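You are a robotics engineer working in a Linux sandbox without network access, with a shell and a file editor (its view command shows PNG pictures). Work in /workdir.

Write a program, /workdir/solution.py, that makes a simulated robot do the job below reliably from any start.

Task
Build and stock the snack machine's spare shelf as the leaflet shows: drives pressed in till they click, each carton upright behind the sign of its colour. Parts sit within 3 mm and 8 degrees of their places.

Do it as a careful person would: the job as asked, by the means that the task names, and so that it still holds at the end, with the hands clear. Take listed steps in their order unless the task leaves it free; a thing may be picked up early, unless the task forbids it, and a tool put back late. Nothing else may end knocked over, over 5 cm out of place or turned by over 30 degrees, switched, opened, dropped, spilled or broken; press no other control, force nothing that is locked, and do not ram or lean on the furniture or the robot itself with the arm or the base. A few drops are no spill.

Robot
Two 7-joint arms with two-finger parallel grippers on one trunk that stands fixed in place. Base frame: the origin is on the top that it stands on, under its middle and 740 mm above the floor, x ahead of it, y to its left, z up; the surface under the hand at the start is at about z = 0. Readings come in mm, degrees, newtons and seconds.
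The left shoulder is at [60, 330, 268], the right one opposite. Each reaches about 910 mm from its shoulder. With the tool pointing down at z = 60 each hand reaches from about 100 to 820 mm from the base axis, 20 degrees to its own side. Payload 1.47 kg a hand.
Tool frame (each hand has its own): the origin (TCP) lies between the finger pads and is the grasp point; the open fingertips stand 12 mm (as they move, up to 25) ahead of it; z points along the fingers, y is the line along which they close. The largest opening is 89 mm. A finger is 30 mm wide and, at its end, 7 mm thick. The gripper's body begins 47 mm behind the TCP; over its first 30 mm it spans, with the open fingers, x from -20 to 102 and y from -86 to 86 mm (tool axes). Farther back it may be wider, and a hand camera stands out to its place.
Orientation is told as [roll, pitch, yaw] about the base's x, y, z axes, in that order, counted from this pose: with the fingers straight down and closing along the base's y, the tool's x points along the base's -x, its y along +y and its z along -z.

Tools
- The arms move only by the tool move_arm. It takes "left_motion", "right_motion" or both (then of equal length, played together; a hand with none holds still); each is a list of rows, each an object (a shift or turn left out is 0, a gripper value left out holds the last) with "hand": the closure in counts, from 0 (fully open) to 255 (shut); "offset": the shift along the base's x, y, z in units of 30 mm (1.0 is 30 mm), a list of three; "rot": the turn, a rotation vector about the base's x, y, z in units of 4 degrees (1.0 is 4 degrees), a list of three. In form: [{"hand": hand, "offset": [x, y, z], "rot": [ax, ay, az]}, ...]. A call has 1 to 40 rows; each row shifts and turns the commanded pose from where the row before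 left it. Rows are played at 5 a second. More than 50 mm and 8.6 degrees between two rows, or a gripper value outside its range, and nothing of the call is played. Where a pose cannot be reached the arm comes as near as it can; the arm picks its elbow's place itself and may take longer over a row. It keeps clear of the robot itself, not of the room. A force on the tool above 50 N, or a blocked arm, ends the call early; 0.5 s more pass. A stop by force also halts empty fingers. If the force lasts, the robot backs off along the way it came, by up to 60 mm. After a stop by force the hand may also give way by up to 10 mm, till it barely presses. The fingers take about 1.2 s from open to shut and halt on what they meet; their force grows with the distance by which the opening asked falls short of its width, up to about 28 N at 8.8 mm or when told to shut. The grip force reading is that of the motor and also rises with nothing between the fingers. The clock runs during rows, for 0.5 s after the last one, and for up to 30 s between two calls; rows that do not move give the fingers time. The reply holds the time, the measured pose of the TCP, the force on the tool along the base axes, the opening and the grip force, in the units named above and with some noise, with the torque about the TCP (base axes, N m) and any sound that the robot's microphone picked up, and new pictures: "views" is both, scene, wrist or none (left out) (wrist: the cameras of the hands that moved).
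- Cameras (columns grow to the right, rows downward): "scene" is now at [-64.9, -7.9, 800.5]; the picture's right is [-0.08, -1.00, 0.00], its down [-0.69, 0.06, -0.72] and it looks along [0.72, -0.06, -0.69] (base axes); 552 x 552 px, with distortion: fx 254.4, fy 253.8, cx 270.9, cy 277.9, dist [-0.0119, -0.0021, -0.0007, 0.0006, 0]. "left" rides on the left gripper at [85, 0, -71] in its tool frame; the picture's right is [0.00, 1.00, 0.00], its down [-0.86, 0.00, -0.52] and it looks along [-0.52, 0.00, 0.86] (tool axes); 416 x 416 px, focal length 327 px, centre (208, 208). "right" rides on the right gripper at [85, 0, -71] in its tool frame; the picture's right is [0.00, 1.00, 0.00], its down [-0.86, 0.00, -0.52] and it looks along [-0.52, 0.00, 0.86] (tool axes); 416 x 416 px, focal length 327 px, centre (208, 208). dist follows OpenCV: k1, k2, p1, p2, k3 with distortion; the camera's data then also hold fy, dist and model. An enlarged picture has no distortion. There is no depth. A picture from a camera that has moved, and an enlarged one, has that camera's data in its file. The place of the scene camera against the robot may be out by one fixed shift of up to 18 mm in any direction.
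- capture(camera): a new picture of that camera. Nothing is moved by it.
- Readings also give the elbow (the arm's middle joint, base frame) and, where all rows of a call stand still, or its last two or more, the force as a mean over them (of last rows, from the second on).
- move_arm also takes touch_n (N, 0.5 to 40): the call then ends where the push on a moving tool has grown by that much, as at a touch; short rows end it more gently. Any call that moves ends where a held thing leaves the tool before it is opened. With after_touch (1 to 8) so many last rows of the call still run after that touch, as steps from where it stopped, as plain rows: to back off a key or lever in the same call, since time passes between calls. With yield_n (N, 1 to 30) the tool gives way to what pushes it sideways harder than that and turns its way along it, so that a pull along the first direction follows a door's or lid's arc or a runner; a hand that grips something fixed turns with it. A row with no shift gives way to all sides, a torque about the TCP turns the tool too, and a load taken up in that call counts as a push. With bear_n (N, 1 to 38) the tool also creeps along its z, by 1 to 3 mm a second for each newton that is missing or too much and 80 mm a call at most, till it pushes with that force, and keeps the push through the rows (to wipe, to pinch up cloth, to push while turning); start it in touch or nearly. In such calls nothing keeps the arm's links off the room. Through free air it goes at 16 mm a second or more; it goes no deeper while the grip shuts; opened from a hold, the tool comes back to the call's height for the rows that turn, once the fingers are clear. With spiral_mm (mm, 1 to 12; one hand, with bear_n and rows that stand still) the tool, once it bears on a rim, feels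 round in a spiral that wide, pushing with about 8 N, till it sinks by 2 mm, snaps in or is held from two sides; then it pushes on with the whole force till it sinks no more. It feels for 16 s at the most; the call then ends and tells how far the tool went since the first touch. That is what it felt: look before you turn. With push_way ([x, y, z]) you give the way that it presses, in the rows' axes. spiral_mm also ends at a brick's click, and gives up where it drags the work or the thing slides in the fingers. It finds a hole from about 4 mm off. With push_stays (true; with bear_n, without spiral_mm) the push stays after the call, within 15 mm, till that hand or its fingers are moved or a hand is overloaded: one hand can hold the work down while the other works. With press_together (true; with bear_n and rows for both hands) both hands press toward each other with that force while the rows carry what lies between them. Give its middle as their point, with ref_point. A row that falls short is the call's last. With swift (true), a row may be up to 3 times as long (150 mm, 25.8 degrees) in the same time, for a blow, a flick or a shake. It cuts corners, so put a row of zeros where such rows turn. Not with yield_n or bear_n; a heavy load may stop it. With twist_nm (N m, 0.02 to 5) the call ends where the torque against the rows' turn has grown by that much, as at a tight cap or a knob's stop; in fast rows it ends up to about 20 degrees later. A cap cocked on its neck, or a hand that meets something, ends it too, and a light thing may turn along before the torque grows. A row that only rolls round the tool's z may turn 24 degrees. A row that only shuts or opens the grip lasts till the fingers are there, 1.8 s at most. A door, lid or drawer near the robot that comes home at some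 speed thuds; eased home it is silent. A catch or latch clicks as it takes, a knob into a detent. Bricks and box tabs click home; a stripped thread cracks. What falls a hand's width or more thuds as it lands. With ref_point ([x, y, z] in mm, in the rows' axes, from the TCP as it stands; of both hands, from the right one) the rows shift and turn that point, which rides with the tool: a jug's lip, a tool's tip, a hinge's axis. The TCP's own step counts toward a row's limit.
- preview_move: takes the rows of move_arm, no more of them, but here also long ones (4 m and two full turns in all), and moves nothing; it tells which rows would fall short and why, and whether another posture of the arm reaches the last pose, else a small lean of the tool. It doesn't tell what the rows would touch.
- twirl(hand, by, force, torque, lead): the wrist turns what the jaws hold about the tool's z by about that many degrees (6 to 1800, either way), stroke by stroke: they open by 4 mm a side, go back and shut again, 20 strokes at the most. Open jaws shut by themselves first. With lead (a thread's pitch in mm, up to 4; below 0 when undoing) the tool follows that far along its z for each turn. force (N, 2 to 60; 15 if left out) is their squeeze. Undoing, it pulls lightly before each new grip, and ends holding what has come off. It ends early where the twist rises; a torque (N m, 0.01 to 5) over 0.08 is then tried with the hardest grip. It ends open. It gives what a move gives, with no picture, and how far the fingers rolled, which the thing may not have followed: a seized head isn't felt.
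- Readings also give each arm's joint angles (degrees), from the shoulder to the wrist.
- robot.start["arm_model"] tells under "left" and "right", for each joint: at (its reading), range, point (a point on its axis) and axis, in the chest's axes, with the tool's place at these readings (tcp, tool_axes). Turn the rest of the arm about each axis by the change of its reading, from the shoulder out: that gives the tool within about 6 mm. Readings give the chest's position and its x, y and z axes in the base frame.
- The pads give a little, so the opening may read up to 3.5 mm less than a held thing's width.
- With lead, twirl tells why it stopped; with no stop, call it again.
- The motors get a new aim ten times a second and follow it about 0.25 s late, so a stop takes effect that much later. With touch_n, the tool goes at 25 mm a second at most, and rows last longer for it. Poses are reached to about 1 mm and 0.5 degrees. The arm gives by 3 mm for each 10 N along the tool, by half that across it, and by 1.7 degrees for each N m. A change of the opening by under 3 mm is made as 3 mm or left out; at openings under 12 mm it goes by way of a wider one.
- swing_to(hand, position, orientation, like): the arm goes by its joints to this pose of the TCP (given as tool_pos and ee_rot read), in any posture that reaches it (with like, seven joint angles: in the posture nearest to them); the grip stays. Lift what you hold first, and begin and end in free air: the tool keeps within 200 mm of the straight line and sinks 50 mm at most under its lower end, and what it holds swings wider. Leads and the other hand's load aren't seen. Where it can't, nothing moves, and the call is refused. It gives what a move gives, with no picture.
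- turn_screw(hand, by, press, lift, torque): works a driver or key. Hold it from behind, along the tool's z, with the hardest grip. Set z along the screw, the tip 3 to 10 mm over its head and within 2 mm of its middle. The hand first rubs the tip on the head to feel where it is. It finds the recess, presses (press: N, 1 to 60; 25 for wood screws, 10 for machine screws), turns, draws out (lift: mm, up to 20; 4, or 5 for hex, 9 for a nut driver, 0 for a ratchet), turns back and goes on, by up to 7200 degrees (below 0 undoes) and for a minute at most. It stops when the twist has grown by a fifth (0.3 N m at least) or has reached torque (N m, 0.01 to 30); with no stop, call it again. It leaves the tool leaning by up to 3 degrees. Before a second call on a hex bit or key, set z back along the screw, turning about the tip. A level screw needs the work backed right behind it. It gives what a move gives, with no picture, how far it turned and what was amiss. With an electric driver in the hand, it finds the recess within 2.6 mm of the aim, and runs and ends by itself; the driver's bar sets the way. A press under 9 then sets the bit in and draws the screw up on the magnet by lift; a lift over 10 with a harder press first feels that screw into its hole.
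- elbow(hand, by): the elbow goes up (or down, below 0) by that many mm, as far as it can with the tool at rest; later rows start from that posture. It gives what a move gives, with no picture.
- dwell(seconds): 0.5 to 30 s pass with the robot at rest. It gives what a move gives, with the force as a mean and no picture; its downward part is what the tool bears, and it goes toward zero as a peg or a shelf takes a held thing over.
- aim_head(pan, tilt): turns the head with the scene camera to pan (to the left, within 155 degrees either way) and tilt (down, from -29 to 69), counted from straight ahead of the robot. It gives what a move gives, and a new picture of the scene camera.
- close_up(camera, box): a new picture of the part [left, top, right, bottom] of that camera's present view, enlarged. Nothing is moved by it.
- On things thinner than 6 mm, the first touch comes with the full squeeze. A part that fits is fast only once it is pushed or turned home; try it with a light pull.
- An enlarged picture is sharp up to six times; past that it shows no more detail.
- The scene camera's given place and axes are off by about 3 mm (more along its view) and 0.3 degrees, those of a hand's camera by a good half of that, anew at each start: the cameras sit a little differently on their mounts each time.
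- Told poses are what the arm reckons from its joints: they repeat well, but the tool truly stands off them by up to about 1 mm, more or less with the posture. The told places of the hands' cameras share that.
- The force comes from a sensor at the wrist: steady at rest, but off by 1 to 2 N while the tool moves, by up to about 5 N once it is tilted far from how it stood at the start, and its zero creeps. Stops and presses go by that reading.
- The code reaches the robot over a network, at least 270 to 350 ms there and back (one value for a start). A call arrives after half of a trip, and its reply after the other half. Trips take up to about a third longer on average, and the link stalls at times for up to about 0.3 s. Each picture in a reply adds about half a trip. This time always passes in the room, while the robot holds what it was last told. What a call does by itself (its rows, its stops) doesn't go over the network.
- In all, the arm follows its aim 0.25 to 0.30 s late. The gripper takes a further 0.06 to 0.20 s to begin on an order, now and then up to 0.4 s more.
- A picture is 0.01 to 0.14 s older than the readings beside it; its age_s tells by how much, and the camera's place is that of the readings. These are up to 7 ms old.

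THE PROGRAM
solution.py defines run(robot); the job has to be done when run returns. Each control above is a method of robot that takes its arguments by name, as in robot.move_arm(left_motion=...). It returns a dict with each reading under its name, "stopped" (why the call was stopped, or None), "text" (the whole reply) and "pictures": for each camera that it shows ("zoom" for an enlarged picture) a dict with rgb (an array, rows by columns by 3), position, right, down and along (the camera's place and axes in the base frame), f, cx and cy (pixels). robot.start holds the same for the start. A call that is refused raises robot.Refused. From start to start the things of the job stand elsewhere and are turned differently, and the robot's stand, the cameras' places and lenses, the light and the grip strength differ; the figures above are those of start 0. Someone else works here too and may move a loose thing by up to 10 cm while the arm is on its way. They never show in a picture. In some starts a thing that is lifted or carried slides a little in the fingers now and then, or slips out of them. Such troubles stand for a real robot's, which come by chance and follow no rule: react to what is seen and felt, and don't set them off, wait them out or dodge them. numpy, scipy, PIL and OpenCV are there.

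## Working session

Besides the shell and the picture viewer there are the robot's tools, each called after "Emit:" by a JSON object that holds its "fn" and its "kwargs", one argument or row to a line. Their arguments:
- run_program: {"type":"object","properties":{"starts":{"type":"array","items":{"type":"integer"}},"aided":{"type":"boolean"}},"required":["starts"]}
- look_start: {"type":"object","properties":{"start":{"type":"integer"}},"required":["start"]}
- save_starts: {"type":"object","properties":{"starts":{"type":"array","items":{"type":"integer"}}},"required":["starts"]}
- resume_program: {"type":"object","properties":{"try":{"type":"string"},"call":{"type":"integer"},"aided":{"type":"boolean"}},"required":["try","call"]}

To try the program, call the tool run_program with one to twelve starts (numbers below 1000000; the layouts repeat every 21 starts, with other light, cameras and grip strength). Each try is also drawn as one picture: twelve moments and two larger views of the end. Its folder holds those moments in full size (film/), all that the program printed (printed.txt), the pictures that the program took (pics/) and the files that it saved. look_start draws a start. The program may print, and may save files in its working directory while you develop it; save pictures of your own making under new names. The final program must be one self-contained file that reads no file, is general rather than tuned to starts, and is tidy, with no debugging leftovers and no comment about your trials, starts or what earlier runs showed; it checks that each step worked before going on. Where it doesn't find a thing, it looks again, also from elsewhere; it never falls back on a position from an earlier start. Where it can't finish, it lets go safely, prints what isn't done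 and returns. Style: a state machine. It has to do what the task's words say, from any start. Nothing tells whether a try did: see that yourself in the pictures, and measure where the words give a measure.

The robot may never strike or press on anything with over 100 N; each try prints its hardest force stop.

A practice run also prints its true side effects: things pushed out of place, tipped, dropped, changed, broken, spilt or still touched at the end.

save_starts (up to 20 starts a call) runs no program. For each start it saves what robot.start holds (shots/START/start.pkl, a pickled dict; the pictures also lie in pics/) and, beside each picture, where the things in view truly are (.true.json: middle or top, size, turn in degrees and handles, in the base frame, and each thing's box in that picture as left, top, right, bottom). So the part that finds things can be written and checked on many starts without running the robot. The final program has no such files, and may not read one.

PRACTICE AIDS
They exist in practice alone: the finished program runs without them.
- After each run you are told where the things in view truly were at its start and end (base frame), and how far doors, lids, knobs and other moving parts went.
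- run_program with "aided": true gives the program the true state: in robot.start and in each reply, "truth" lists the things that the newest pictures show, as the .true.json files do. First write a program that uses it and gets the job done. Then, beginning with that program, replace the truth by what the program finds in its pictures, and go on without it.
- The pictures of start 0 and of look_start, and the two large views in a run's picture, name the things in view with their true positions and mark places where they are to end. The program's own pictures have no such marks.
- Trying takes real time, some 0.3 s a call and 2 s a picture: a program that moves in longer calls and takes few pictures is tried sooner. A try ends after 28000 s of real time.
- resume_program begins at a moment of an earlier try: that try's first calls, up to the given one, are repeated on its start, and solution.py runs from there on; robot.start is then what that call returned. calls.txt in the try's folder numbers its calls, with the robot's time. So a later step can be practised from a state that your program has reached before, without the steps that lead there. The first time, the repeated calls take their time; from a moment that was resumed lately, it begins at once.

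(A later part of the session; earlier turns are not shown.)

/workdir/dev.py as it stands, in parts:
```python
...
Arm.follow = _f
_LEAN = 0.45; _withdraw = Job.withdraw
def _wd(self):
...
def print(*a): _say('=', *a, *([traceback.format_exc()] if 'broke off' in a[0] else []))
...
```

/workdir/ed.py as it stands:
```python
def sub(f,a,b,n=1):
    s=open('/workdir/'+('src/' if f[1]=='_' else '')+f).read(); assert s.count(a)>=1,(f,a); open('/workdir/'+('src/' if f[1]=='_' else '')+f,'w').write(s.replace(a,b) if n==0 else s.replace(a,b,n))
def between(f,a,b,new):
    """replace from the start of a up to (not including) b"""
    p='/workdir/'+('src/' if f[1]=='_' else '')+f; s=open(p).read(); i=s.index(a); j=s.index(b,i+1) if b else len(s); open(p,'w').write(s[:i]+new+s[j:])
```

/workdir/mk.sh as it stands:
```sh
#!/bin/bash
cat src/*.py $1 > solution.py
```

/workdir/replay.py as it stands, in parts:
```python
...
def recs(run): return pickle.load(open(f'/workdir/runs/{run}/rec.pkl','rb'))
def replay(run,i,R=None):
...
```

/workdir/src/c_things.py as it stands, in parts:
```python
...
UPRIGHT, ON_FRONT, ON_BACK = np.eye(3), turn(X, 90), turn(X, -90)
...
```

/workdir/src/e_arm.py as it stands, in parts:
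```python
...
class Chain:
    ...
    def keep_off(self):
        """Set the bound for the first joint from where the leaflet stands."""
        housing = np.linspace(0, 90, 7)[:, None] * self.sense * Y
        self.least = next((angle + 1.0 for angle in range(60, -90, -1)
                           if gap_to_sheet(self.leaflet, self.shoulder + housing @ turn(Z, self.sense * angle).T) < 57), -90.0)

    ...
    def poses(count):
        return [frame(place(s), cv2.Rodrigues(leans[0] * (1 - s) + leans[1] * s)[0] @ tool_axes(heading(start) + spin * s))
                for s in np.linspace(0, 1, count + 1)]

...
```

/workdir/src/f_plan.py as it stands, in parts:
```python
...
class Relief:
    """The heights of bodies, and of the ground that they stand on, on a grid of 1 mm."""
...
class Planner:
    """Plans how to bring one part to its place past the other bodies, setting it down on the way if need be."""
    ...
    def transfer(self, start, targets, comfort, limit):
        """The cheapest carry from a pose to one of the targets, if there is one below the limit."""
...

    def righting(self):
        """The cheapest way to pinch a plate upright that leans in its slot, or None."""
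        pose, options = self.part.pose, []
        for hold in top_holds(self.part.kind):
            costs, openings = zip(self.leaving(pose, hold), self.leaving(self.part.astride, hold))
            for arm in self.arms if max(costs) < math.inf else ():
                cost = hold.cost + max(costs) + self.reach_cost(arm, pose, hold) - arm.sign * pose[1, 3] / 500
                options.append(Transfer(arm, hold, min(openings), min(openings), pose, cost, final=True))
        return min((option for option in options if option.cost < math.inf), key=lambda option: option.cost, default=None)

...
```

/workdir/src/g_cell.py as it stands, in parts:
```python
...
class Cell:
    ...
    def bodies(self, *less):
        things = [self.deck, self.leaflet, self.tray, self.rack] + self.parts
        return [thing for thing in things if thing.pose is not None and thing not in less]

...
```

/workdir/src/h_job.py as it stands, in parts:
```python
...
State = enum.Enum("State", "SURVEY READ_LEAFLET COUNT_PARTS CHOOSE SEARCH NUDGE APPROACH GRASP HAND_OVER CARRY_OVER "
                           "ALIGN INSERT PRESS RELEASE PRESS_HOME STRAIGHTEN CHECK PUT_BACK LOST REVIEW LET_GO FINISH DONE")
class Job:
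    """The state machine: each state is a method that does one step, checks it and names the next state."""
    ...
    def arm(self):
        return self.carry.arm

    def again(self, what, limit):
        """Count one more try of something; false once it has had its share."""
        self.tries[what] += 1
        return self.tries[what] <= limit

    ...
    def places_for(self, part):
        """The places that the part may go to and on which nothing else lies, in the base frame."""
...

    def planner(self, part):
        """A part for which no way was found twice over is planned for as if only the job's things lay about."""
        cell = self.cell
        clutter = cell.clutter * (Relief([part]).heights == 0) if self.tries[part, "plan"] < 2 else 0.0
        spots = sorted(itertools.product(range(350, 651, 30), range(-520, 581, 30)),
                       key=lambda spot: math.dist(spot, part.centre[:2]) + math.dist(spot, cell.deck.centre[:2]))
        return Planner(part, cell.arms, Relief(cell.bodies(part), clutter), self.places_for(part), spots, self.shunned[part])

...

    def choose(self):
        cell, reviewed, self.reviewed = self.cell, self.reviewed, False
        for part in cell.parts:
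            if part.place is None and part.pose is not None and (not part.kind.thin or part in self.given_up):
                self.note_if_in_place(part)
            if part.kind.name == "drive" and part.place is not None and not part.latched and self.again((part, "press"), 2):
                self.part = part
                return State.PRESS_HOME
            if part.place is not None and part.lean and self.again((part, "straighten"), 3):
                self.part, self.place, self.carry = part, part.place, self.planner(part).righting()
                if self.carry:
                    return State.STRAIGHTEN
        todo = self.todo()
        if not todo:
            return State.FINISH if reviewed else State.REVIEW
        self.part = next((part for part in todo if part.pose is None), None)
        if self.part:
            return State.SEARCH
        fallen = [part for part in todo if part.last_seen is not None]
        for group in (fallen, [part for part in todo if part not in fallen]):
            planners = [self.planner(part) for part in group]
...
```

```bash
cd /workdir; python3 - <<'E'
from ed import *
sub('h_job.py','''            if part.place is not None and part.lean and self.again((part, "straighten"), 3):
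                self.part, self.place, self.carry = part, part.place, self.planner(part).righting()
                if self.carry:
                    return State.STRAIGHTEN
''','''            if part.place is not None and part.lean and self.again((part, "straighten"), 4) and self.best_righting(part):
                return State.STRAIGHTEN if self.part is part else State.APPROACH
''')
sub('h_job.py','''    def choose(self):''','''    def best_righting(self, plate):
        """Plan to pinch a leaning plate upright, or else to set aside the carton that keeps the fingers from it."""
        self.part, self.place, self.carry = plate, plate.place, self.planner(plate).righting()
        for part in self.cell.parts:
            if not self.carry and part.kind.name == "carton" and part.place is not None and self.planner(plate, part).righting():
                self.part, self.carry = part, self.planner(part).aside()
                part.place = None if self.carry else part.place
        return self.carry is not None

    def choose(self):''')
sub('h_job.py','''    def planner(self, part):''','''    def planner(self, part, *without):''')
sub('h_job.py','''        return Planner(part, cell.arms, Relief(cell.bodies(part), clutter), self.places_for(part), spots, self.shunned[part])''',
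'''        relief = Relief(cell.bodies(part, *without), clutter)
        return Planner(part, cell.arms, relief, self.places_for(part), spots, self.shunned[part])''')
sub('f_plan.py','''    def righting(self):''','''    def aside(self):
        """A carry that sets the part down upright, well away from where it stands, or None."""
        start = self.part.pose
        stages = (poses for poses in self.stages(UPRIGHT) if math.dist(poses[0][:2, 3], start[:2, 3]) > 200)
        return next(filter(None, (self.transfer(start, poses, 35, 12) for poses in itertools.islice(stages, 40))), None)

    def righting(self):''')
E
./mk.sh dev.py
cat > t42.py <<'E'
from replay import *
for run,i in (('029_start117',142),('029_start118',152),('029_start119',166)):
    R=recs(run); c,p,vs,r=replay(run,i,R)
    for a in c.arms: a.chain.keep_off()
    for q,lean in [(p,5.)]+[(q,l) for q in c.parts if q.kind.name=='sign' for l in (3.4,-3.4)]:
        J=Job.__new__(Job); J.cell=c; J.lanes=['blue','red','green']; J.tries=collections.Counter(); J.shunned=collections.defaultdict(set)
        q.lean=lean; t=time.time(); keep=[x.place for x in c.parts]; ok=J.best_righting(q)
        print(run,q.name,lean,ok,J.part.name,ok and (J.carry.arm.side,J.carry.target[:3,3],round(J.carry.cost,1)),'%.1f'%(time.time()-t))
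        for x,k in zip(c.parts,keep): x.place=k
E
python3 t42.py
```

```text
029_start117 guard 5.0 True red carton ('left', array([530., 260.,   8.]), np.float64(0.8)) 0.7
029_start117 red sign 3.4 True red carton ('left', array([530., 260.,   8.]), np.float64(0.8)) 0.8
029_start117 red sign -3.4 True red carton ('left', array([530., 260.,   8.]), np.float64(0.8)) 0.8
029_start117 green sign 3.4 True green carton ('left', array([350., -70.,   0.]), np.float64(0.3)) 0.8
029_start117 green sign -3.4 True green carton ('left', array([350., -70.,   0.]), np.float64(0.3)) 0.8
029_start117 blue sign 3.4 True blue carton ('left', array([500., 260.,   8.]), np.float64(0.8)) 0.9
029_start117 blue sign -3.4 True blue carton ('left', array([500., 260.,   8.]), np.float64(0.8)) 0.9
029_start118 guard 5.0 True red carton ('right', array([470., 140.,   8.]), np.float64(0.3)) 0.4
029_start118 red sign 3.4 True red carton ('right', array([470., 140.,   8.]), np.float64(0.3)) 0.7
029_start118 red sign -3.4 True red carton ('right', array([470., 140.,   8.]), np.float64(0.3)) 0.7
029_start118 green sign 3.4 True green carton ('right', array([ 590., -190.,    0.]), np.float64(0.8)) 0.7
029_start118 green sign -3.4 True green carton ('right', array([ 590., -190.,    0.]), np.float64(0.8)) 0.8
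029_start118 blue sign 3.4 True blue carton ('right', array([620., -10.,   0.]), np.float64(0.3)) 0.8
029_start118 blue sign -3.4 True blue carton ('right', array([620., -10.,   0.]), np.float64(0.3)) 0.9
029_start119 guard 5.0 True red carton ('left', array([ 440., -160.,    0.]), np.float64(0.5)) 0.4
029_start119 red sign 3.4 True red carton ('left', array([ 440., -160.,    0.]), np.float64(0.5)) 0.6
029_start119 red sign -3.4 True red carton ('left', array([ 440., -160.,    0.]), np.float64(0.5)) 0.6
029_start119 green sign 3.4 True green carton ('left', array([ 440., -100.,    0.]), np.float64(0.3)) 0.7
029_start119 green sign -3.4 True green carton ('left', array([ 440., -100.,    0.]), np.float64(0.3)) 0.7
029_start119 blue sign 3.4 True blue carton ('right', array([ 440., -100.,    0.]), np.float64(0.3)) 0.7
029_start119 blue sign -3.4 True blue carton ('right', array([ 440., -100.,    0.]), np.float64(0.3)) 0.7
```

```bash
cd /workdir; python3 - <<'E'
from ed import *
sub('dev.py','_P = {}','_P = dict(drive=.15, pusher=.3, divider=.15, guard=.3, sign=.2, carton=.3)')
sub('dev.py','_LEAN = 0.45','_LEAN = 0.25')
E
./mk.sh dev.py; python3 -c "import solution"
```

```text
(no output)
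```

Emit:
{"fn": "run_program", "kwargs": {
  "starts": [120,121,126,127,136,137,138,139],
  "aided": true
}}

```text
start 120: the program ran to its end; ended at 1571 s after 740 calls; force stops 0; side effects: none; picture: runs/030_start120/film.png
truly, at the start (base frame, mm): snack shelf deck middle [501.0, 171.0, 10.0], turned 4.0 degrees; lane divider middle [420.0, -265.0, 32.0], turned 90.0 degrees; lane divider middle [420.0, -205.0, 32.0], turned 90.0 degrees; lane divider middle [420.0, -145.0, 32.0], turned 90.0 degrees; lane divider middle [420.0, -85.0, 32.0], turned 90.0 degrees; front guard middle [540.0, -175.0, 25.0], turned 90.0 degrees; blue lane sign middle [600.0, -90.0, 22.0], turned 90.0 degrees; red lane sign middle [600.0, -260.0, 22.0], turned 90.0 degrees; green lane sign middle [600.0, -175.0, 22.0], turned 90.0 degrees; orange snack pusher middle [519.0, 355.0, 39.0], turned -76.0 degrees; blue snack carton middle [377.0, 524.0, 56.0], turned 88.0 degrees; orange snack pusher middle [502.0, 490.0, 39.0], turned 42.0 degrees; red snack carton middle [395.0, 350.0, 56.0], turned 90.0 degrees; orange snack pusher middle [509.0, 593.0, 35.0], turned -39.0 degrees; green snack carton middle [388.0, 442.0, 56.0], turned 10.0 degrees; lane drive middle [590.0, 350.0, 28.0], turned 90.0 degrees
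truly, at the end (base frame, mm): snack shelf deck middle [501.0, 171.0, 10.0], turned 4.0 degrees; lane divider middle [627.0, 193.0, 31.0], turned 4.0 degrees; lane divider middle [541.0, 188.0, 31.0], turned 4.0 degrees; lane divider middle [373.0, 175.0, 31.0], turned 4.0 degrees; lane divider middle [458.0, 181.0, 31.0], turned 4.0 degrees; front guard middle [506.0, 108.0, 24.0], turned 4.0 degrees; blue lane sign middle [424.0, 77.0, 21.0], turned -176.0 degrees; red lane sign middle [508.0, 84.0, 21.0], turned -176.0 degrees; green lane sign middle [593.0, 90.0, 21.0], turned 4.0 degrees; orange snack pusher middle [501.0, 169.0, 38.0], turned 4.0 degrees; blue snack carton middle [418.0, 125.0, 55.0], turned 4.0 degrees; orange snack pusher middle [417.0, 163.0, 38.0], turned 4.0 degrees; red snack carton middle [502.0, 132.0, 55.0], turned 4.0 degrees; orange snack pusher middle [587.0, 176.0, 38.0], turned 4.0 degrees; green snack carton middle [589.0, 138.0, 55.0], turned 4.0 degrees; lane drive middle [411.0, 228.0, 27.0], turned 4.0 degrees
[1565 #739] = the shelf is built and stocked {'GRASP': 25, 'LOST': 7, 'SEARCH': 7, 'PUT_BACK': 1, 'STRAIGHTEN': 3} [-2.3 54.6] [ 65.7 113.5] 28

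start 121: the program ran to its end; ended at 1758 s after 800 calls; force stops 0; side effects: none; picture: runs/030_start121/film.png
truly, at the start (base frame, mm): snack shelf deck middle [495.0, -71.0, 10.0], turned 85.0 degrees; lane divider middle [420.0, -465.0, 32.0], turned 90.0 degrees; lane divider middle [420.0, -405.0, 32.0], turned 90.0 degrees; lane divider middle [420.0, -345.0, 32.0], turned 90.0 degrees; lane divider middle [420.0, -285.0, 32.0], turned 90.0 degrees; front guard middle [540.0, -375.0, 25.0], turned 90.0 degrees; blue lane sign middle [600.0, -290.0, 22.0], turned 90.0 degrees; red lane sign middle [600.0, -460.0, 22.0], turned 90.0 degrees; green lane sign middle [600.0, -375.0, 22.0], turned 90.0 degrees; orange snack pusher middle [505.0, 150.0, 39.0], turned 90.0 degrees; blue snack carton middle [395.0, 320.0, 56.0], turned 90.0 degrees; orange snack pusher middle [505.0, 235.0, 39.0], turned 90.0 degrees; red snack carton middle [411.0, 147.0, 56.0], turned -160.0 degrees; orange snack pusher middle [475.0, 312.0, 39.0], turned -108.0 degrees; green snack carton middle [395.0, 235.0, 56.0], turned 90.0 degrees; lane drive middle [590.0, 150.0, 28.0], turned 90.0 degrees
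truly, at the end (base frame, mm): snack shelf deck middle [495.0, -71.0, 10.0], turned 85.0 degrees; lane divider middle [472.0, -197.0, 31.0], turned -95.0 degrees; lane divider middle [486.0, -28.0, 31.0], turned 85.0 degrees; lane divider middle [493.0, 57.0, 31.0], turned -95.0 degrees; lane divider middle [479.0, -112.0, 31.0], turned -95.0 degrees; front guard middle [559.0, -76.0, 24.0], turned 85.0 degrees; blue lane sign middle [576.0, -163.0, 21.0], turned 84.0 degrees; red lane sign middle [584.0, -78.0, 21.0], turned 85.0 degrees; green lane sign middle [590.0, 6.0, 21.0], turned 85.0 degrees; orange snack pusher middle [498.0, -71.0, 38.0], turned 85.0 degrees; blue snack carton middle [528.0, -160.0, 55.0], turned 85.0 degrees; orange snack pusher middle [506.0, 14.0, 38.0], turned 85.0 degrees; red snack carton middle [535.0, -74.0, 55.0], turned 85.0 degrees; orange snack pusher middle [490.0, -156.0, 38.0], turned 85.0 degrees; green snack carton middle [542.0, 11.0, 55.0], turned 85.0 degrees; lane drive middle [425.0, -150.0, 27.0], turned -95.0 degrees
[1745 #799] = the shelf is built and stocked {'GRASP': 27, 'LOST': 5, 'SEARCH': 5, 'STRAIGHTEN': 3} [ 1.  59.6] [74.9 70.5] 34

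start 126: the program ran to its end; ended at 1572 s after 750 calls; force stops 0; side effects: none; picture: runs/030_start126/film.png
truly, at the start (base frame, mm): snack shelf deck middle [459.0, -68.0, 10.0], turned -103.0 degrees; lane divider middle [420.0, -465.0, 32.0], turned 90.0 degrees; lane divider middle [420.0, -405.0, 32.0], turned 90.0 degrees; lane divider middle [420.0, -345.0, 32.0], turned 90.0 degrees; lane divider middle [420.0, -285.0, 32.0], turned 90.0 degrees; front guard middle [540.0, -375.0, 25.0], turned 90.0 degrees; blue lane sign middle [600.0, -290.0, 22.0], turned 90.0 degrees; red lane sign middle [600.0, -460.0, 22.0], turned 90.0 degrees; green lane sign middle [600.0, -375.0, 22.0], turned 90.0 degrees; orange snack pusher middle [658.0, 204.0, 36.0], turned 26.0 degrees; blue snack carton middle [395.0, 320.0, 56.0], turned 90.0 degrees; orange snack pusher middle [467.0, 249.0, 39.0], turned 143.0 degrees; red snack carton middle [395.0, 150.0, 56.0], turned 90.0 degrees; orange snack pusher middle [466.0, 368.0, 39.0], turned -83.0 degrees; green snack carton middle [395.0, 235.0, 56.0], turned 90.0 degrees; lane drive middle [609.0, 138.0, 23.0], turned -154.0 degrees
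truly, at the end (base frame, mm): snack shelf deck middle [459.0, -68.0, 10.0], turned -103.0 degrees; lane divider middle [500.0, 53.0, 31.0], turned 77.0 degrees; lane divider middle [443.0, -195.0, 31.0], turned 77.0 degrees; lane divider middle [481.0, -29.0, 31.0], turned 77.0 degrees; lane divider middle [463.0, -112.0, 31.0], turned 77.0 degrees; front guard middle [398.0, -54.0, 24.0], turned -103.0 degrees; blue lane sign middle [392.0, 35.0, 21.0], turned -103.0 degrees; red lane sign middle [373.0, -48.0, 21.0], turned -103.0 degrees; green lane sign middle [355.0, -132.0, 21.0], turned -103.0 degrees; orange snack pusher middle [475.0, 15.0, 38.0], turned -104.0 degrees; blue snack carton middle [439.0, 24.0, 55.0], turned -103.0 degrees; orange snack pusher middle [438.0, -151.0, 38.0], turned -104.0 degrees; red snack carton middle [418.0, -59.0, 55.0], turned 77.0 degrees; orange snack pusher middle [457.0, -68.0, 38.0], turned -102.0 degrees; green snack carton middle [400.0, -142.0, 55.0], turned -103.0 degrees; lane drive middle [521.0, -82.0, 27.0], turned -103.0 degrees
[1564 #749] = the shelf is built and stocked {'GRASP': 26, 'LOST': 7, 'SEARCH': 7, 'STRAIGHTEN': 2} [56.4 72.6] [ 0.1 57.2] 34

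start 127: the program ran to its end; ended at 3206 s after 1453 calls; force stops 0; side effects: none; picture: runs/030_start127/film.png
truly, at the start (base frame, mm): snack shelf deck middle [502.0, 7.0, 10.0], turned 9.0 degrees; lane divider middle [420.0, -365.0, 32.0], turned 90.0 degrees; lane divider middle [420.0, -305.0, 32.0], turned 90.0 degrees; lane divider middle [420.0, -245.0, 32.0], turned 90.0 degrees; lane divider middle [420.0, -185.0, 32.0], turned 90.0 degrees; front guard middle [540.0, -275.0, 25.0], turned 90.0 degrees; blue lane sign middle [600.0, -190.0, 22.0], turned 90.0 degrees; red lane sign middle [600.0, -360.0, 22.0], turned 90.0 degrees; green lane sign middle [600.0, -275.0, 22.0], turned 90.0 degrees; orange snack pusher middle [460.0, 248.0, 39.0], turned -115.0 degrees; blue snack carton middle [395.0, 420.0, 56.0], turned 90.0 degrees; orange snack pusher middle [504.0, 335.0, 39.0], turned 90.0 degrees; red snack carton middle [395.0, 250.0, 56.0], turned 90.0 degrees; orange snack pusher middle [506.0, 421.0, 39.0], turned -53.0 degrees; green snack carton middle [395.0, 335.0, 56.0], turned 90.0 degrees; lane drive middle [590.0, 250.0, 28.0], turned 90.0 degrees
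truly, at the end (base frame, mm): snack shelf deck middle [502.0, 7.0, 10.0], turned 9.0 degrees; lane divider middle [466.0, -154.0, 15.0], turned -78.0 degrees; lane divider middle [374.0, 0.0, 31.0], turned 9.0 degrees; lane divider middle [627.0, 39.0, 31.0], turned -171.0 degrees; lane divider middle [458.0, 13.0, 31.0], turned 9.0 degrees; front guard middle [512.0, -56.0, 24.0], turned -171.0 degrees; blue lane sign middle [432.0, -93.0, 21.0], turned 9.0 degrees; red lane sign middle [516.0, -80.0, 21.0], turned 9.0 degrees; green lane sign middle [600.0, -68.0, 21.0], turned -171.0 degrees; orange snack pusher middle [549.0, 27.0, 19.0], turned 45.0 degrees; blue snack carton middle [424.0, -45.0, 55.0], turned 9.0 degrees; orange snack pusher middle [502.0, 4.0, 38.0], turned 9.0 degrees; red snack carton middle [507.0, -33.0, 55.0], turned 9.0 degrees; orange snack pusher middle [419.0, -9.0, 38.0], turned 9.0 degrees; green snack carton middle [395.0, 335.0, 56.0], turned 90.0 degrees; lane drive middle [408.0, 57.0, 27.0], turned -171.0 degrees
[3206 #1453] = DEV TIME LIMIT {'GRASP': 31, 'LOST': 5, 'SEARCH': 28, 'STRAIGHTEN': 5, 'PUT_BACK': 12, 'NUDGE': 4} [-3.6 52.3] [58.4 69.7] 77

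start 136: the program ran to its end; ended at 1563 s after 722 calls; force stops 0; side effects: none; picture: runs/030_start136/film.png
truly, at the start (base frame, mm): snack shelf deck middle [458.0, 25.0, 10.0], turned 94.0 degrees; lane divider middle [420.0, -365.0, 32.0], turned 90.0 degrees; lane divider middle [420.0, -305.0, 32.0], turned 90.0 degrees; lane divider middle [420.0, -245.0, 32.0], turned 90.0 degrees; lane divider middle [420.0, -185.0, 32.0], turned 90.0 degrees; front guard middle [540.0, -275.0, 25.0], turned 90.0 degrees; blue lane sign middle [600.0, -190.0, 22.0], turned 90.0 degrees; red lane sign middle [600.0, -360.0, 22.0], turned 90.0 degrees; green lane sign middle [600.0, -275.0, 22.0], turned 90.0 degrees; orange snack pusher middle [519.0, 218.0, 39.0], turned 16.0 degrees; blue snack carton middle [395.0, 420.0, 56.0], turned 90.0 degrees; orange snack pusher middle [505.0, 335.0, 39.0], turned 90.0 degrees; red snack carton middle [395.0, 250.0, 56.0], turned 90.0 degrees; orange snack pusher middle [505.0, 420.0, 39.0], turned 90.0 degrees; green snack carton middle [395.0, 335.0, 56.0], turned 90.0 degrees; lane drive middle [590.0, 250.0, 28.0], turned 90.0 degrees
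truly, at the end (base frame, mm): snack shelf deck middle [458.0, 25.0, 10.0], turned 94.0 degrees; lane divider middle [436.0, 151.0, 31.0], turned 94.0 degrees; lane divider middle [454.0, -103.0, 31.0], turned -86.0 degrees; lane divider middle [442.0, 67.0, 31.0], turned -86.0 degrees; lane divider middle [447.0, -18.0, 31.0], turned 94.0 degrees; front guard middle [521.0, 29.0, 24.0], turned -86.0 degrees; blue lane sign middle [552.0, -54.0, 21.0], turned 93.0 degrees; red lane sign middle [546.0, 31.0, 21.0], turned -86.0 degrees; green lane sign middle [540.0, 117.0, 21.0], turned 93.0 degrees; orange snack pusher middle [454.0, 111.0, 38.0], turned 94.0 degrees; blue snack carton middle [503.0, -56.0, 55.0], turned -86.0 degrees; orange snack pusher middle [466.0, -60.0, 38.0], turned 95.0 degrees; red snack carton middle [497.0, 28.0, 55.0], turned -86.0 degrees; orange snack pusher middle [460.0, 25.0, 38.0], turned 95.0 degrees; green snack carton middle [492.0, 112.0, 55.0], turned 94.0 degrees; lane drive middle [400.0, -64.0, 27.0], turned 94.0 degrees
[1549 #720] = the shelf is built and stocked {'GRASP': 22, 'LOST': 4, 'SEARCH': 5, 'STRAIGHTEN': 4} [ 1.9 60.2] [72.  77.4] 28

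start 137: the program ran to its end; ended at 2068 s after 917 calls; force stops 0; side effects: none; picture: runs/030_start137/film.png
truly, at the start (base frame, mm): snack shelf deck middle [532.0, -21.0, 10.0], turned -86.0 degrees; lane divider middle [420.0, -415.0, 32.0], turned 90.0 degrees; lane divider middle [420.0, -355.0, 32.0], turned 90.0 degrees; lane divider middle [420.0, -295.0, 32.0], turned 90.0 degrees; lane divider middle [420.0, -235.0, 32.0], turned 90.0 degrees; front guard middle [540.0, -325.0, 25.0], turned 90.0 degrees; blue lane sign middle [600.0, -240.0, 22.0], turned 90.0 degrees; red lane sign middle [600.0, -410.0, 22.0], turned 90.0 degrees; green lane sign middle [600.0, -325.0, 22.0], turned 90.0 degrees; orange snack pusher middle [535.0, 213.0, 39.0], turned 88.0 degrees; blue snack carton middle [409.0, 385.0, 56.0], turned 1.0 degrees; orange snack pusher middle [504.0, 285.0, 39.0], turned 90.0 degrees; red snack carton middle [395.0, 200.0, 56.0], turned 90.0 degrees; orange snack pusher middle [444.0, 310.0, 39.0], turned 88.0 degrees; green snack carton middle [395.0, 285.0, 56.0], turned 90.0 degrees; lane drive middle [592.0, 217.0, 23.0], turned -177.0 degrees
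truly, at the end (base frame, mm): snack shelf deck middle [532.0, -21.0, 10.0], turned -86.0 degrees; lane divider middle [549.0, -63.0, 31.0], turned 94.0 degrees; lane divider middle [555.0, -147.0, 31.0], turned 94.0 degrees; lane divider middle [536.0, 107.0, 31.0], turned 94.0 degrees; lane divider middle [542.0, 22.0, 31.0], turned -86.0 degrees; front guard middle [471.0, -26.0, 24.0], turned -86.0 degrees; blue lane sign middle [438.0, 57.0, 21.0], turned 95.0 degrees; red lane sign middle [444.0, -28.0, 21.0], turned -85.0 degrees; green lane sign middle [451.0, -113.0, 21.0], turned 94.0 degrees; orange snack pusher middle [530.0, -22.0, 38.0], turned -86.0 degrees; blue snack carton middle [485.0, 60.0, 55.0], turned 94.0 degrees; orange snack pusher middle [524.0, 64.0, 38.0], turned -87.0 degrees; red snack carton middle [491.0, -25.0, 55.0], turned -86.0 degrees; orange snack pusher middle [536.0, -106.0, 38.0], turned -86.0 degrees; green snack carton middle [498.0, -110.0, 55.0], turned -85.0 degrees; lane drive middle [602.0, -101.0, 27.0], turned 94.0 degrees
[2057 #916] = not done: guard is not in its place {'GRASP': 26, 'SEARCH': 13, 'LOST': 6, 'PUT_BACK': 1, 'STRAIGHTEN': 3} [75.  71.8] [ 2.8 61.3] 35

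start 138: the program ran to its end; ended at 1190 s after 552 calls; force stops 0; side effects: none; picture: runs/030_start138/film.png
truly, at the start (base frame, mm): snack shelf deck middle [532.0, 13.0, 10.0], turned 5.0 degrees; lane divider middle [420.0, -365.0, 32.0], turned 90.0 degrees; lane divider middle [420.0, -305.0, 32.0], turned 90.0 degrees; lane divider middle [420.0, -245.0, 32.0], turned 90.0 degrees; lane divider middle [420.0, -185.0, 32.0], turned 90.0 degrees; front guard middle [540.0, -275.0, 25.0], turned 90.0 degrees; blue lane sign middle [600.0, -190.0, 22.0], turned 90.0 degrees; red lane sign middle [600.0, -360.0, 22.0], turned 90.0 degrees; green lane sign middle [600.0, -275.0, 22.0], turned 90.0 degrees; orange snack pusher middle [524.0, 235.0, 39.0], turned 147.0 degrees; blue snack carton middle [395.0, 420.0, 56.0], turned 90.0 degrees; orange snack pusher middle [463.0, 373.0, 39.0], turned 57.0 degrees; red snack carton middle [395.0, 250.0, 56.0], turned 90.0 degrees; orange snack pusher middle [454.0, 518.0, 20.0], turned -158.0 degrees; green snack carton middle [395.0, 335.0, 56.0], turned 90.0 degrees; lane drive middle [590.0, 250.0, 28.0], turned 90.0 degrees
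truly, at the end (base frame, mm): snack shelf deck middle [532.0, 13.0, 10.0], turned 5.0 degrees; lane divider middle [489.0, 23.0, 31.0], turned -175.0 degrees; lane divider middle [659.0, 37.0, 31.0], turned 5.0 degrees; lane divider middle [404.0, 16.0, 31.0], turned 5.0 degrees; lane divider middle [573.0, 30.0, 31.0], turned -175.0 degrees; front guard middle [538.0, -49.0, 24.0], turned 5.0 degrees; blue lane sign middle [454.0, -82.0, 21.0], turned 5.0 degrees; red lane sign middle [540.0, -74.0, 21.0], turned -175.0 degrees; green lane sign middle [624.0, -67.0, 21.0], turned -176.0 degrees; orange snack pusher middle [448.0, 4.0, 38.0], turned 5.0 degrees; blue snack carton middle [452.0, -34.0, 55.0], turned 5.0 degrees; orange snack pusher middle [533.0, 10.0, 38.0], turned 5.0 degrees; red snack carton middle [535.0, -27.0, 55.0], turned 5.0 degrees; orange snack pusher middle [617.0, 18.0, 38.0], turned 5.0 degrees; green snack carton middle [619.0, -19.0, 55.0], turned 5.0 degrees; lane drive middle [612.0, 84.0, 27.0], turned 5.0 degrees
[1176 #551] = the shelf is built and stocked {'GRASP': 19, 'LOST': 2, 'SEARCH': 2, 'STRAIGHTEN': 1} [62.3 73.5] [72.3 63.6] 25

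start 139: the program ran to its end; ended at 1451 s after 677 calls; force stops 0; side effects: none; picture: runs/030_start139/film.png
truly, at the start (base frame, mm): snack shelf deck middle [439.0, -75.0, 10.0], turned 87.0 degrees; lane divider middle [420.0, -465.0, 32.0], turned 90.0 degrees; lane divider middle [420.0, -405.0, 32.0], turned 90.0 degrees; lane divider middle [420.0, -345.0, 32.0], turned 90.0 degrees; lane divider middle [420.0, -285.0, 32.0], turned 90.0 degrees; front guard middle [540.0, -375.0, 25.0], turned 90.0 degrees; blue lane sign middle [600.0, -290.0, 22.0], turned 90.0 degrees; red lane sign middle [600.0, -460.0, 22.0], turned 90.0 degrees; green lane sign middle [600.0, -375.0, 22.0], turned 90.0 degrees; orange snack pusher middle [619.0, 10.0, 31.0], turned 17.0 degrees; blue snack carton middle [395.0, 320.0, 56.0], turned 90.0 degrees; orange snack pusher middle [503.0, 308.0, 39.0], turned 125.0 degrees; red snack carton middle [395.0, 150.0, 56.0], turned 90.0 degrees; orange snack pusher middle [657.0, 250.0, 36.0], turned -119.0 degrees; green snack carton middle [395.0, 235.0, 56.0], turned 90.0 degrees; lane drive middle [607.0, 167.0, 23.0], turned -1.0 degrees
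truly, at the end (base frame, mm): snack shelf deck middle [439.0, -75.0, 10.0], turned 87.0 degrees; lane divider middle [429.0, -33.0, 31.0], turned -94.0 degrees; lane divider middle [424.0, -115.0, 31.0], turned -93.0 degrees; lane divider middle [434.0, 53.0, 31.0], turned -93.0 degrees; lane divider middle [419.0, -202.0, 31.0], turned 87.0 degrees; front guard middle [501.0, -79.0, 24.0], turned -93.0 degrees; blue lane sign middle [521.0, -165.0, 21.0], turned 87.0 degrees; green lane sign middle [532.0, 4.0, 21.0], turned -93.0 degrees; orange snack pusher middle [441.0, -76.0, 38.0], turned 86.0 degrees; blue snack carton middle [474.0, -164.0, 55.0], turned 86.0 degrees; orange snack pusher middle [446.0, 10.0, 38.0], turned 87.0 degrees; red snack carton middle [478.0, -77.0, 55.0], turned 87.0 degrees; orange snack pusher middle [437.0, -161.0, 38.0], turned 86.0 degrees; green snack carton middle [484.0, 7.0, 55.0], turned 86.0 degrees; lane drive middle [380.0, 13.0, 27.0], turned 86.0 degrees; lane drive middle [375.0, -72.0, 27.0], turned 87.0 degrees
[1438 #676] = the shelf is built and stocked {'GRASP': 22, 'LOST': 5, 'SEARCH': 6, 'NUDGE': 1, 'STRAIGHTEN': 2} [69.  76.3] [ 2.2 59.5] 25
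```

```bash
cd /workdir; python3 ev.py 030 1500; grep -h "REFUSED\|broke off" runs/030*/log.txt | cut -c1-200
```

```text
start120 | drive inj S .| drive SLIP239 S .| drive/stage NEAR348 SLIP356 S | drive SLIP404 back404 S ......| divider leaned ok .| guard leaned ok STR>REL902 ok ..| luesign inj S | luesign liftlost1104 SLIP1104 S | luesign/relay leaned ok STR>REL1223 ok | ecarton inj insertlost1265 S .| ncarton ok sits?1400 | dcarton/stage sits?1464 STR>REL1496 ok | dcarton ok sits?1551
start121 .....| pusher inj S | pusher/relay ok ..| divider leaned ok .| guard leaned ok STR>REL704 ok | luesign inj alignlost745 S | luesign ok STR>REL884 ok | redsign inj insertlost937 S .| eensign inj alignlost1100 S ..| dcarton inj S STR>REL1366 ok | dcarton/stage ..| dcarton/stage .| dcarton/stage .
start126 ..| drive/stage inj S | drive/stage | drive/stage .| pusher inj S ..| pusher inj insertlost524 S | divider ok STR>REL625 ok .| divider inj TRAYMOVED729 S | divider/relay ok ..| eensign inj alignlost962 S .| redsign miss leaned ok STR>REL1174 ok ..| dcarton inj alignlost1308 S .| ecarton inj S | ecarton/stage | ecarton ok sits?1549
start127 ..| drive/stage SLIP222 S .| pusher NEAR302 NEAR304 NEAR310 ok | pusher SLIP359 S .| pusher noconf480 | pusher inj S noplan S noplan S noplan .| divider leaned ok STR>REL752 ok | divider leaned ok STR>REL835 ok | divider back899 S | divider back1012 S | divider back1125 S | divider back1241 S | divider back1353 S | divider back1464 S | divider back1577 S | divider back1691 S | divider back1805 S | divider back1920 S | divider back2033 S | divider back2146 S | divider noconf2197 | guard SLIP2222 S | guard/relay ok .| eensign leaned ok STR>REL2467 ok | luesign leaned ok STR>REL2549 ok .| dcarton ok noplan TRAYMOVED2690 S noplan S noplan STR>REL2839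 ok | pusher/relay noconf2857 S noplan S noplan S noplan | divider SLIP2976 S NUDGE3052 S NUDGE3098 S NUDGE3142 S NUDGE3187 S CRASH
start136 .| drive miss ok .| pusher inj alignlost268 S | pusher noconf316 S .| pusher inj alignlost403 S | pusher/relay ok ...| divider leaned ok | guard inj alignlost778 S .| redsign miss leaned ok STR>REL1010 ok ....| ecarton inj insertlost1247 S .| dcarton/stage STR>REL1447 ok STR>REL1465 ok STR>REL1490 ok .
start137 | drive nograsp127 S | drive inj S | drive SLIP224 back224 S | drive/relay ok .| drive/stage | drive/stage .| pusher inj S .| pusher inj S | pusher/relay ok | pusher inj S .| divider leaned ok ...| guard leaned ok STR>REL1217 ok | redsign miss*5 ok | eensign inj S | eensign/relay leaned ok STR>REL1488 ok ...| dcarton ok sits?1684 sits?1702 STR>REL1730 ok S noplan S noplan S noplan S noplan S noplan S noplan
start138 .....| pusher/relay inj hand_overlost346 S | pusher/relay ok | divider leaned ok STR>REL507 ok ......| eensign inj alignlost893 S | eensign miss ok ...
start139 ..| drive/stage inj S ..| pusher inj S | pusher/relay ok ..| divider inj S | divider leaned ok NUDGE675 S | divider/relay ok .| guard leaned ok .| eensign inj S | eensign/relay ok | luesign miss leaned ok STR>REL1165 ok | dcarton inj insertlost1211 S | dcarton ok STR>REL1336 ok ..
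```

```bash
cd /workdir; cat lg.sh; ./lg.sh 030_start127 470 1015 "follow_deck\|sits_right\|trays\|touch\|RELEASE\|GRASP >\|APPROACH > GR\|CARRY_OVER >" 190 | cut -c1-200
```

```text
#!/bin/bash
# run, from time, to time, [grep -v], [width]
awk -v a=$2 -v b=$3 '{t=substr($1,2)+0; if(t>=a&&t<=b)print}' runs/$1/log.txt | grep -vE "${4:-zzzz}" | sed -E 's/ +/ /g; s/\[ /[/g; s/ cpu [0-9]$//' | cut -c1-${5:-190}
[470 #228] RELEASE > CHECK
[471 #230] follow_deck r58 True 0.85 [501.8 7.3] 8.72
[471 #230] sits_right r59 pusher True 0.97 off [0.1 0. -0.1 -0. -0.3 0.1] | err [-0.8 0.1 -0.3] tilt 0 yaw 9.0 lean 0.0
[471 #230] = pusher is in its place
[471 #230] CHECK > CHOOSE
[471 #230] CHOOSE > APPROACH pusher [460.2 246.1 40.5] left to place [586.3 17.9 6.6] cost 2.4 w5 open 21/17 tilt 6/10 tcp [-7.6 -17.6 74.2]
[480 #233] confirm r60 pusher True 0.98 [459.7 248.6 39.1] moved [-0.4 2.4 -1.8 -4.8 -0.7 -0.9] | err [-0.4 -0.5 0.1] tilt 0 yaw -115.0
[480 #233] APPROACH > CHOOSE
[480 #233] CHOOSE > APPROACH pusher [459.7 248.6 39.1] left to place [586.3 17.9 6.6] cost 3.0 w5 open 13/17 tilt 10/10 tcp [-7.6 -17.6 74.2]
[490 #237] confirm r61 pusher True 1.0 [459.5 248. 39.1] moved [-0.2 -0.6 -0.2 0. 0. -0. ] | err [0.2 -0.5 0.1] tilt 0 yaw -115.0
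[490 #237] APPROACH > GRASP
[499 #241] GRASP > CARRY_OVER width 4.8 F [-0.3 0.5 -0.5] grip 26.2
[507 #244] INJECTED drop pusher row 13 of 19 [564.3 68.8 152.3]
[507 #244] CARRY_OVER > LOST width 0.0 F [-0.3 0.3 0.1] grip 22.5
[507 #244] = pusher slipped out of the fingers
[508 #245] LOST > CHOOSE
[508 #245] CHOOSE > SEARCH
[512 #248] trays [-0. 0. -0.] [-0. -0.2 -0. ] 
[530 #255] refresh r62 found pusher [548.3 26.5 17.4] [-0.0, -0.89, -0.45] | missing 
[540 #260] SEARCH > REVIEW
[550 #264] follow_deck r63 True 0.97 [502.1 7. ] 8.72
[550 #264] sits_right r64 pusher True 1.0 off [0.5 -0.3 -0.1 -0. 0.2 -0.3] | err [-0.7 1. -0.3] tilt 0 yaw 9.0 lean 0.0
[550 #264] REVIEW > CHOOSE
[550 #264] CHOOSE > CHOOSE
[550 #264] CHOOSE > SEARCH
[564 #267] trays [0. 0. 0.1] [0. -0.1 0. ] 
[581 #274] refresh r65 found pusher [548.6 26.9 17.7] [0.0, -0.89, -0.45] | missing 
[586 #277] SEARCH > CHOOSE
[586 #277] CHOOSE > CHOOSE
[586 #277] CHOOSE > SEARCH
[586 #279] trays [-0.1 -0. -0. ] [-0. 0.1 -0. ] 
[612 #286] refresh r66 found pusher [548.6 26.7 18.1] [-0.0, -0.89, -0.45] | missing 
[617 #289] SEARCH > CHOOSE
[617 #289] CHOOSE > CHOOSE
[617 #289] CHOOSE > APPROACH divider [421.2 -184.6 32. ] right to place [457.9 13.5 6.6] cost 0.3 w3 open 31/15 tilt 0/0 tcp [0. 0. 44.1]
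[632 #292] confirm r67 divider True 0.93 [421.5 -185. 32. ] moved [0.3 -0.4 0. 0.1 0. 0.2] | err [1.5 0. 0. ] tilt 0 yaw 90.0
[632 #292] APPROACH > GRASP
[642 #296] GRASP > CARRY_OVER width 3.0 F [0.9 0.2 -0.2] grip 25.1
[649 #298] CARRY_OVER > ALIGN width 3.0 F [1.1 0.3 -0.3] grip 24.5
[650 #301] follow_deck r68 True 0.79 [503.6 7. ] 8.60
[650 #301] sight_load r69 1.01 n3 grip [0.4 -0. 0.7 -0.1 -0.3 0. ] deck [503.4 6.8] 8.71 | err [-0.1 1.5 -1. ] tilt 0 yaw 9.0
[659 #306] follow_deck r70 True 0.23 [503.3 7. ] 8.55
[659 #306] sight_load r71 0.99 n3 grip [1.1 0.1 2.6 -0.4 -0.1 -0. ] deck [502.7 7. ] 8.69 | err [-1. 1.4 -2.8] tilt 1 yaw 9.0
[659 #306] ALIGN > INSERT
[666 #308] touch right at [459.3 12.9 51.1] short [0.5 0.5 11.8] F [1.1 0. 0.9] T [0.02, 0.09, -0.01]
[666 #308] INSERT > RELEASE off seat [0.5 0.5 -2.2] F [1.1 0. 0.9]
[670 #310] RELEASE > CHECK
[671 #313] follow_deck r72 True 0.78 [503.6 7.1] 8.55
[671 #313] sits_right r73 divider True 0.98 off [0.6 -0.3 -0.4 0. -0.1 -0. ] | err [-0.5 1.5 -0.4] tilt 0 yaw 9.0 lean 0.0
[671 #313] = divider is in its place
[671 #313] CHECK > CHOOSE
[671 #313] CHOOSE > APPROACH divider [421.2 -244.6 32. ] right to place [627.7 39.5 6.6] cost 0.3 w3 open 31/15 tilt 0/0 tcp [0. 0. 44.1]
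[682 #317] confirm r74 divider True 0.91 [421.6 -245. 32. ] moved [0.4 -0.4 0. 0.3 0. -0. ] | err [1.6 -0. 0. ] tilt 0 yaw 90.0
[682 #317] APPROACH > GRASP
[692 #321] GRASP > CARRY_OVER width 3.0 F [1.1 0.2 -0.1] grip 24.7
[704 #325] CARRY_OVER > ALIGN width 3.0 F [0.8 0.3 0.1] grip 25.0
[705 #328] follow_deck r75 True 0.85 [503.2 6.8] 8.76
[705 #328] sight_load r76 1.01 n3 grip [0.2 0.1 0. -0.1 0.3 0. ] deck [503.2 6.7] 8.71 | err [0.1 -1.3 0.1] tilt 0 yaw -171.0
[714 #333] follow_deck r77 True 0.33 [503.2 7. ] 8.66
[714 #333] sight_load r78 0.99 n3 grip [-0.1 0.1 1. 0.2 0.6 -0.1] deck [503.2 6.9] 8.69 | err [-0.2 -1.6 -1. ] tilt 1 yaw -171.0
[714 #333] ALIGN > INSERT
[720 #335] touch right at [627.7 39.4 50.4] short [0.5 0.2 12.6] F [1.1 0.2 0.8] T [0.03, 0.09, 0.01]
[720 #335] INSERT > RELEASE off seat [0.5 0.2 -1.4] F [1.1 0.2 0.8]
[727 #339] LEANED divider 1
[729 #340] RELEASE > CHECK
[730 #343] follow_deck r79 True 0.8 [503.3 6.5] 8.82
[730 #343] sits_right r80 divider True 0.89 off [-0.1 -0.9 0.7 0.4 -0.7 0.1] | err [0.2 0.9 -0.4] tilt 4 yaw -171.0 lean -4.9
[730 #343] = divider is in its place
[730 #343] CHECK > CHOOSE
[730 #343] CHOOSE > STRAIGHTEN
[742 #346] follow_deck r81 True 0.75 [501.8 7.3] 8.72
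[752 #350] STRAIGHTEN > RELEASE
[755 #352] RELEASE > CHECK
[756 #354] follow_deck r82 True 0.84 [501.7 7.4] 8.74
[756 #354] sits_right r83 divider True 0.99 off [0.3 -0.1 -0.7 0.1 -0.4 -0. ] | err [0.7 -0.2 -0.4] tilt 0 yaw -171.0 lean 0.0
[756 #354] = divider is in its place
[756 #354] CHECK > CHOOSE
[756 #354] CHOOSE > APPROACH divider [421.4 -303.4 32. ] right to place [373.8 0.8 6.6] cost 0.3 w3 open 31/15 tilt 1/0 tcp [0. 0. 44.1]
[768 #360] confirm r84 divider True 0.84 [421.6 -305.1 32. ] moved [0.1 -1.7 -0. 0.7 -0. 0.3] | err [1.6 -0.1 -0. ] tilt 0 yaw 90.0
[768 #360] APPROACH > GRASP
[778 #364] GRASP > CARRY_OVER width 3.0 F [0.9 0.1 0. ] grip 24.7
[785 #366] CARRY_OVER > ALIGN width 3.0 F [0.9 0. 0.1] grip 25.3
[786 #369] follow_deck r85 True 0.8 [504.1 7. ] 8.62
[786 #369] sight_load r86 0.96 n3 grip [-0.5 -0. 0.3 0.1 0.3 -0. ] deck [503.7 7.1] 8.75 | err [-0.4 1.7 -0.3] tilt 0 yaw 9.0
[795 #374] follow_deck r87 True 0.84 [504. 6.3] 8.49
[795 #374] sight_load r88 1.02 n3 grip [-0.4 0. 0.1 -0.1 0.6 -0. ] deck [503.6 6.7] 8.75 | err [0.5 1.1 -0.6] tilt 0 yaw 9.0
[795 #374] ALIGN > INSERT
[801 #376] touch right at [375.7 -0.2 50.7] short [0.1 -0. 13.9] F [0.3 -0.3 1.6] T [-0.08, 0.09, -0.02]
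[801 #376] INSERT > RELEASE off seat [0.1 -0. -0.1] F [0.3 -0.3 1.6]
[808 #380] LEANED divider 1
[810 #381] RELEASE > CHECK
[811 #384] follow_deck r89 True 0.76 [504.2 7. ] 8.75
[811 #384] sits_right r90 divider True 0.8 off [0.8 0.3 -0.4 0.6 0.3 -0. ] | err [-0.1 2.3 -0.4] tilt 4 yaw 9.0 lean -6.0
[811 #384] = divider is in its place
[811 #384] CHECK > CHOOSE
[811 #384] CHOOSE > STRAIGHTEN
[827 #389] follow_deck r91 True 0.8 [502.1 7. ] 8.66
[835 #393] STRAIGHTEN > RELEASE
[838 #395] RELEASE > CHECK
[840 #397] follow_deck r92 True 0.93 [502.3 7.3] 8.76
[840 #397] sits_right r93 divider True 0.96 off [0.3 0.1 -0.2 0.1 0.1 0. ] | err [-0.8 0.3 -0.4] tilt 0 yaw 9.0 lean 0.0
[840 #397] = divider is in its place
[840 #397] CHECK > CHOOSE
[840 #397] CHOOSE > APPROACH divider [421.6 -363.4 32. ] right to place [542.4 26.8 6.6] cost 0.3 w3 open 31/15 tilt 1/0 tcp [0. 0. 44.1]
[849 #401] confirm r94 divider True 0.88 [421.8 -365.3 32. ] moved [0.2 -1.9 0. 0.8 0. 0.2] | err [1.8 -0.3 -0. ] tilt 0 yaw 90.0
[849 #401] APPROACH > GRASP
[859 #405] GRASP > CARRY_OVER width 3.0 F [0.7 0.1 0. ] grip 24.6
[868 #407] CARRY_OVER > ALIGN width 3.0 F [0.6 0.1 -0.1] grip 25.0
[869 #410] follow_deck r95 True 0.77 [503.9 6.5] 8.68
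[869 #410] sight_load r96 0.98 n3 grip [-0.8 0. -0.2 0.1 0.4 0. ] deck [503.7 6.5] 8.69 | err [0.1 1.5 -0.5] tilt 0 yaw 9.0
[876 #412] touch right at [545. 24.6 94.6] short [1. -0.5 25.1] F [0.3 0.2 1. ] T [-0.02, 0.04, 0.0]
[878 #416] follow_deck r97 True 0.39 [503.8 6.5] 8.63
[878 #416] sight_load r98 0.99 n3 grip [-0.6 0. 0.1 0.1 0.3 0. ] deck [503.4 6.4] 8.71 | err [0.5 0.7 -0.9] tilt 0 yaw 8.0
[883 #418] touch right at [543.1 25. 94.1] short [-0.5 -0.2 24.2] F [0.5 0.1 0.8] T [0.0, 0.07, 0.0]
[886 #422] follow_deck r99 True 0.39 [503.9 6.7] 8.58
[886 #422] sight_load r100 1.00 n3 grip [-0.5 0. 0.3 0.1 0.3 0. ] deck [503.2 6.5] 8.70 | err [1.1 0.9 -0.5] tilt 0 yaw 9.0
[891 #424] touch right at [543.8 25.4 94.4] short [0.4 0. 24.4] F [0.4 -0.1 1.2] T [0.02, 0.05, -0.01]
[893 #428] follow_deck r101 True 0.73 [503.9 6.4] 8.64
[893 #428] sight_load r102 1.01 n3 grip [-0.7 0. -0.2 -0. 0.3 -0. ] deck [503.5 6.4] 8.72 | err [0.3 1.5 -0.1] tilt 0 yaw 9.0
[898 #430] touch right at [544.1 25.7 94.6] short [0.4 0.6 25. ] F [0.4 0.1 0.9] T [0.0, 0.05, -0.01]
[899 #431] ALIGN > PUT_BACK
[912 #434] touch right at [421.2 -365.2 54.4] short [-0.6 0.1 5.9] F [0.6 0.2 1.1] T [-0.02, 0.13, -0.03]
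[916 #436] PUT_BACK > CHOOSE
[916 #436] CHOOSE > SEARCH
[918 #439] trays [0. -0. -0.] [-0. -0.1 0. ] 
[933 #445] confirm r104 red sign True 0.97 [601.5 -360.1 22. ] moved [-0.2 -0. 0. -0. -0. 0.2] | err [-0.1 -1.5 -0. ] tilt 0 yaw 90.0
[933 #445] confirm r105 divider True 0.89 [421.2 -363.9 32. ] moved [-0.2 1. -0. -0.6 -0. 0.1] | err [2.2 1.1 -0. ] tilt 0 yaw 90.0
[933 #445] refresh r103 found divider [421.2 -363.9 32. ] | missing pusher
[933 #445] SEARCH > REVIEW
[947 #451] follow_deck r106 True 0.9 [502.2 7.2] 8.67
[947 #451] sits_right r107 pusher True 0.98 off [0.5 -0.2 -0.1 -0.2 0.1 -0.2] | err [-0.5 1.2 -0.3] tilt 0 yaw 9.0 lean 0.0
[947 #451] sits_right r108 pusher True 0.83 off [0.3 -0.7 -0.1 -0.1 -0.1 -0.2] | err [-0.3 1. -0.2] tilt 0 yaw 9.0 lean 0.0
[947 #451] sits_right r109 divider True 0.96 off [0.8 -0.4 -0.2 0.4 0.3 0.2] | err [-0.7 0.2 -0.3] tilt 0 yaw 9.0 lean 0.0
[947 #451] sits_right r110 divider True 0.98 off [0.5 -0.1 -0.3 -0.4 0. -0. ] | err [0.3 -0.4 -0.3] tilt 0 yaw -171.0 lean 0.0
[947 #451] sits_right r111 divider True 0.93 off [-0.1 0.3 -0.2 -0.2 -0.5 0.3] | err [-0.8 0.1 -0.4] tilt 0 yaw 9.0 lean 0.0
[947 #451] REVIEW > CHOOSE
[947 #451] CHOOSE > APPROACH divider [421.2 -363.9 32. ] right to place [542.3 26.5 6.7] cost 0.8 w3 open 31/15 tilt 10/10 tcp [4. 0. 46.5]
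[957 #455] confirm r112 divider True 0.88 [421.6 -365.1 32. ] moved [0.4 -1.2 0. 0.7 0. 0.3] | err [2.6 -0.1 -0. ] tilt 0 yaw 90.0
[957 #455] APPROACH > GRASP
[967 #459] GRASP > CARRY_OVER width 3.0 F [0.6 0.4 0. ] grip 25.0
[979 #463] CARRY_OVER > ALIGN width 3.0 F [0.8 0.2 -0.3] grip 24.9
[980 #466] follow_deck r113 True 0.83 [503.5 6.9] 8.69
[980 #466] sight_load r114 1.00 n3 grip [-1.1 -0. 1.1 0.1 0.2 0.1] deck [503.4 6.8] 8.70 | err [0.3 -0.6 -0.9] tilt 0 yaw -171.0
[987 #468] touch right at [542.9 31.8 97.4] short [0.2 0.5 24.4] F [0.9 0.1 0.9] T [0.01, 0.12, -0.04]
[989 #472] follow_deck r115 True 0.3 [503.4 7. ] 8.81
[989 #472] sight_load r116 0.94 n3 grip [-1.4 -0.1 0.9 0. 0.1 0.1] deck [503.3 6.6] 8.73 | err [-0. -0.7 -0.7] tilt 0 yaw -171.0
[995 #474] touch right at [543.1 31. 97.3] short [0.5 -0.4 24.5] F [0.5 0.2 0.4] T [-0.03, 0.07, -0.02]
[997 #478] follow_deck r117 True 0.32 [503.4 6.8] 8.81
[997 #478] sight_load r118 0.96 n3 grip [-1.1 -0. 0.8 0.1 -0.3 0.1] deck [503.2 6.6] 8.75 | err [-0.3 -1.4 -0.6] tilt 0 yaw -171.0
[1003 #480] touch right at [542.9 31.5 97. ] short [0.4 0.4 24.3] F [0.5 0.4 1.2] T [-0.06, 0.1, -0.03]
[1005 #484] follow_deck r119 True 0.3 [503.5 6.7] 8.76
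[1005 #484] sight_load r120 1.01 n3 grip [-1.3 0. 0.6 0.1 -0.6 0.1] deck [503.3 6.6] 8.74 | err [-0.8 -0.8 -0.8] tilt 0 yaw -172.0
[1011 #486] touch right at [541.9 31. 96.8] short [-0.6 -0.3 24.3] F [0.4 0.2 0.8] T [-0.02, 0.07, -0.03]
[1012 #487] ALIGN > PUT_BACK
```

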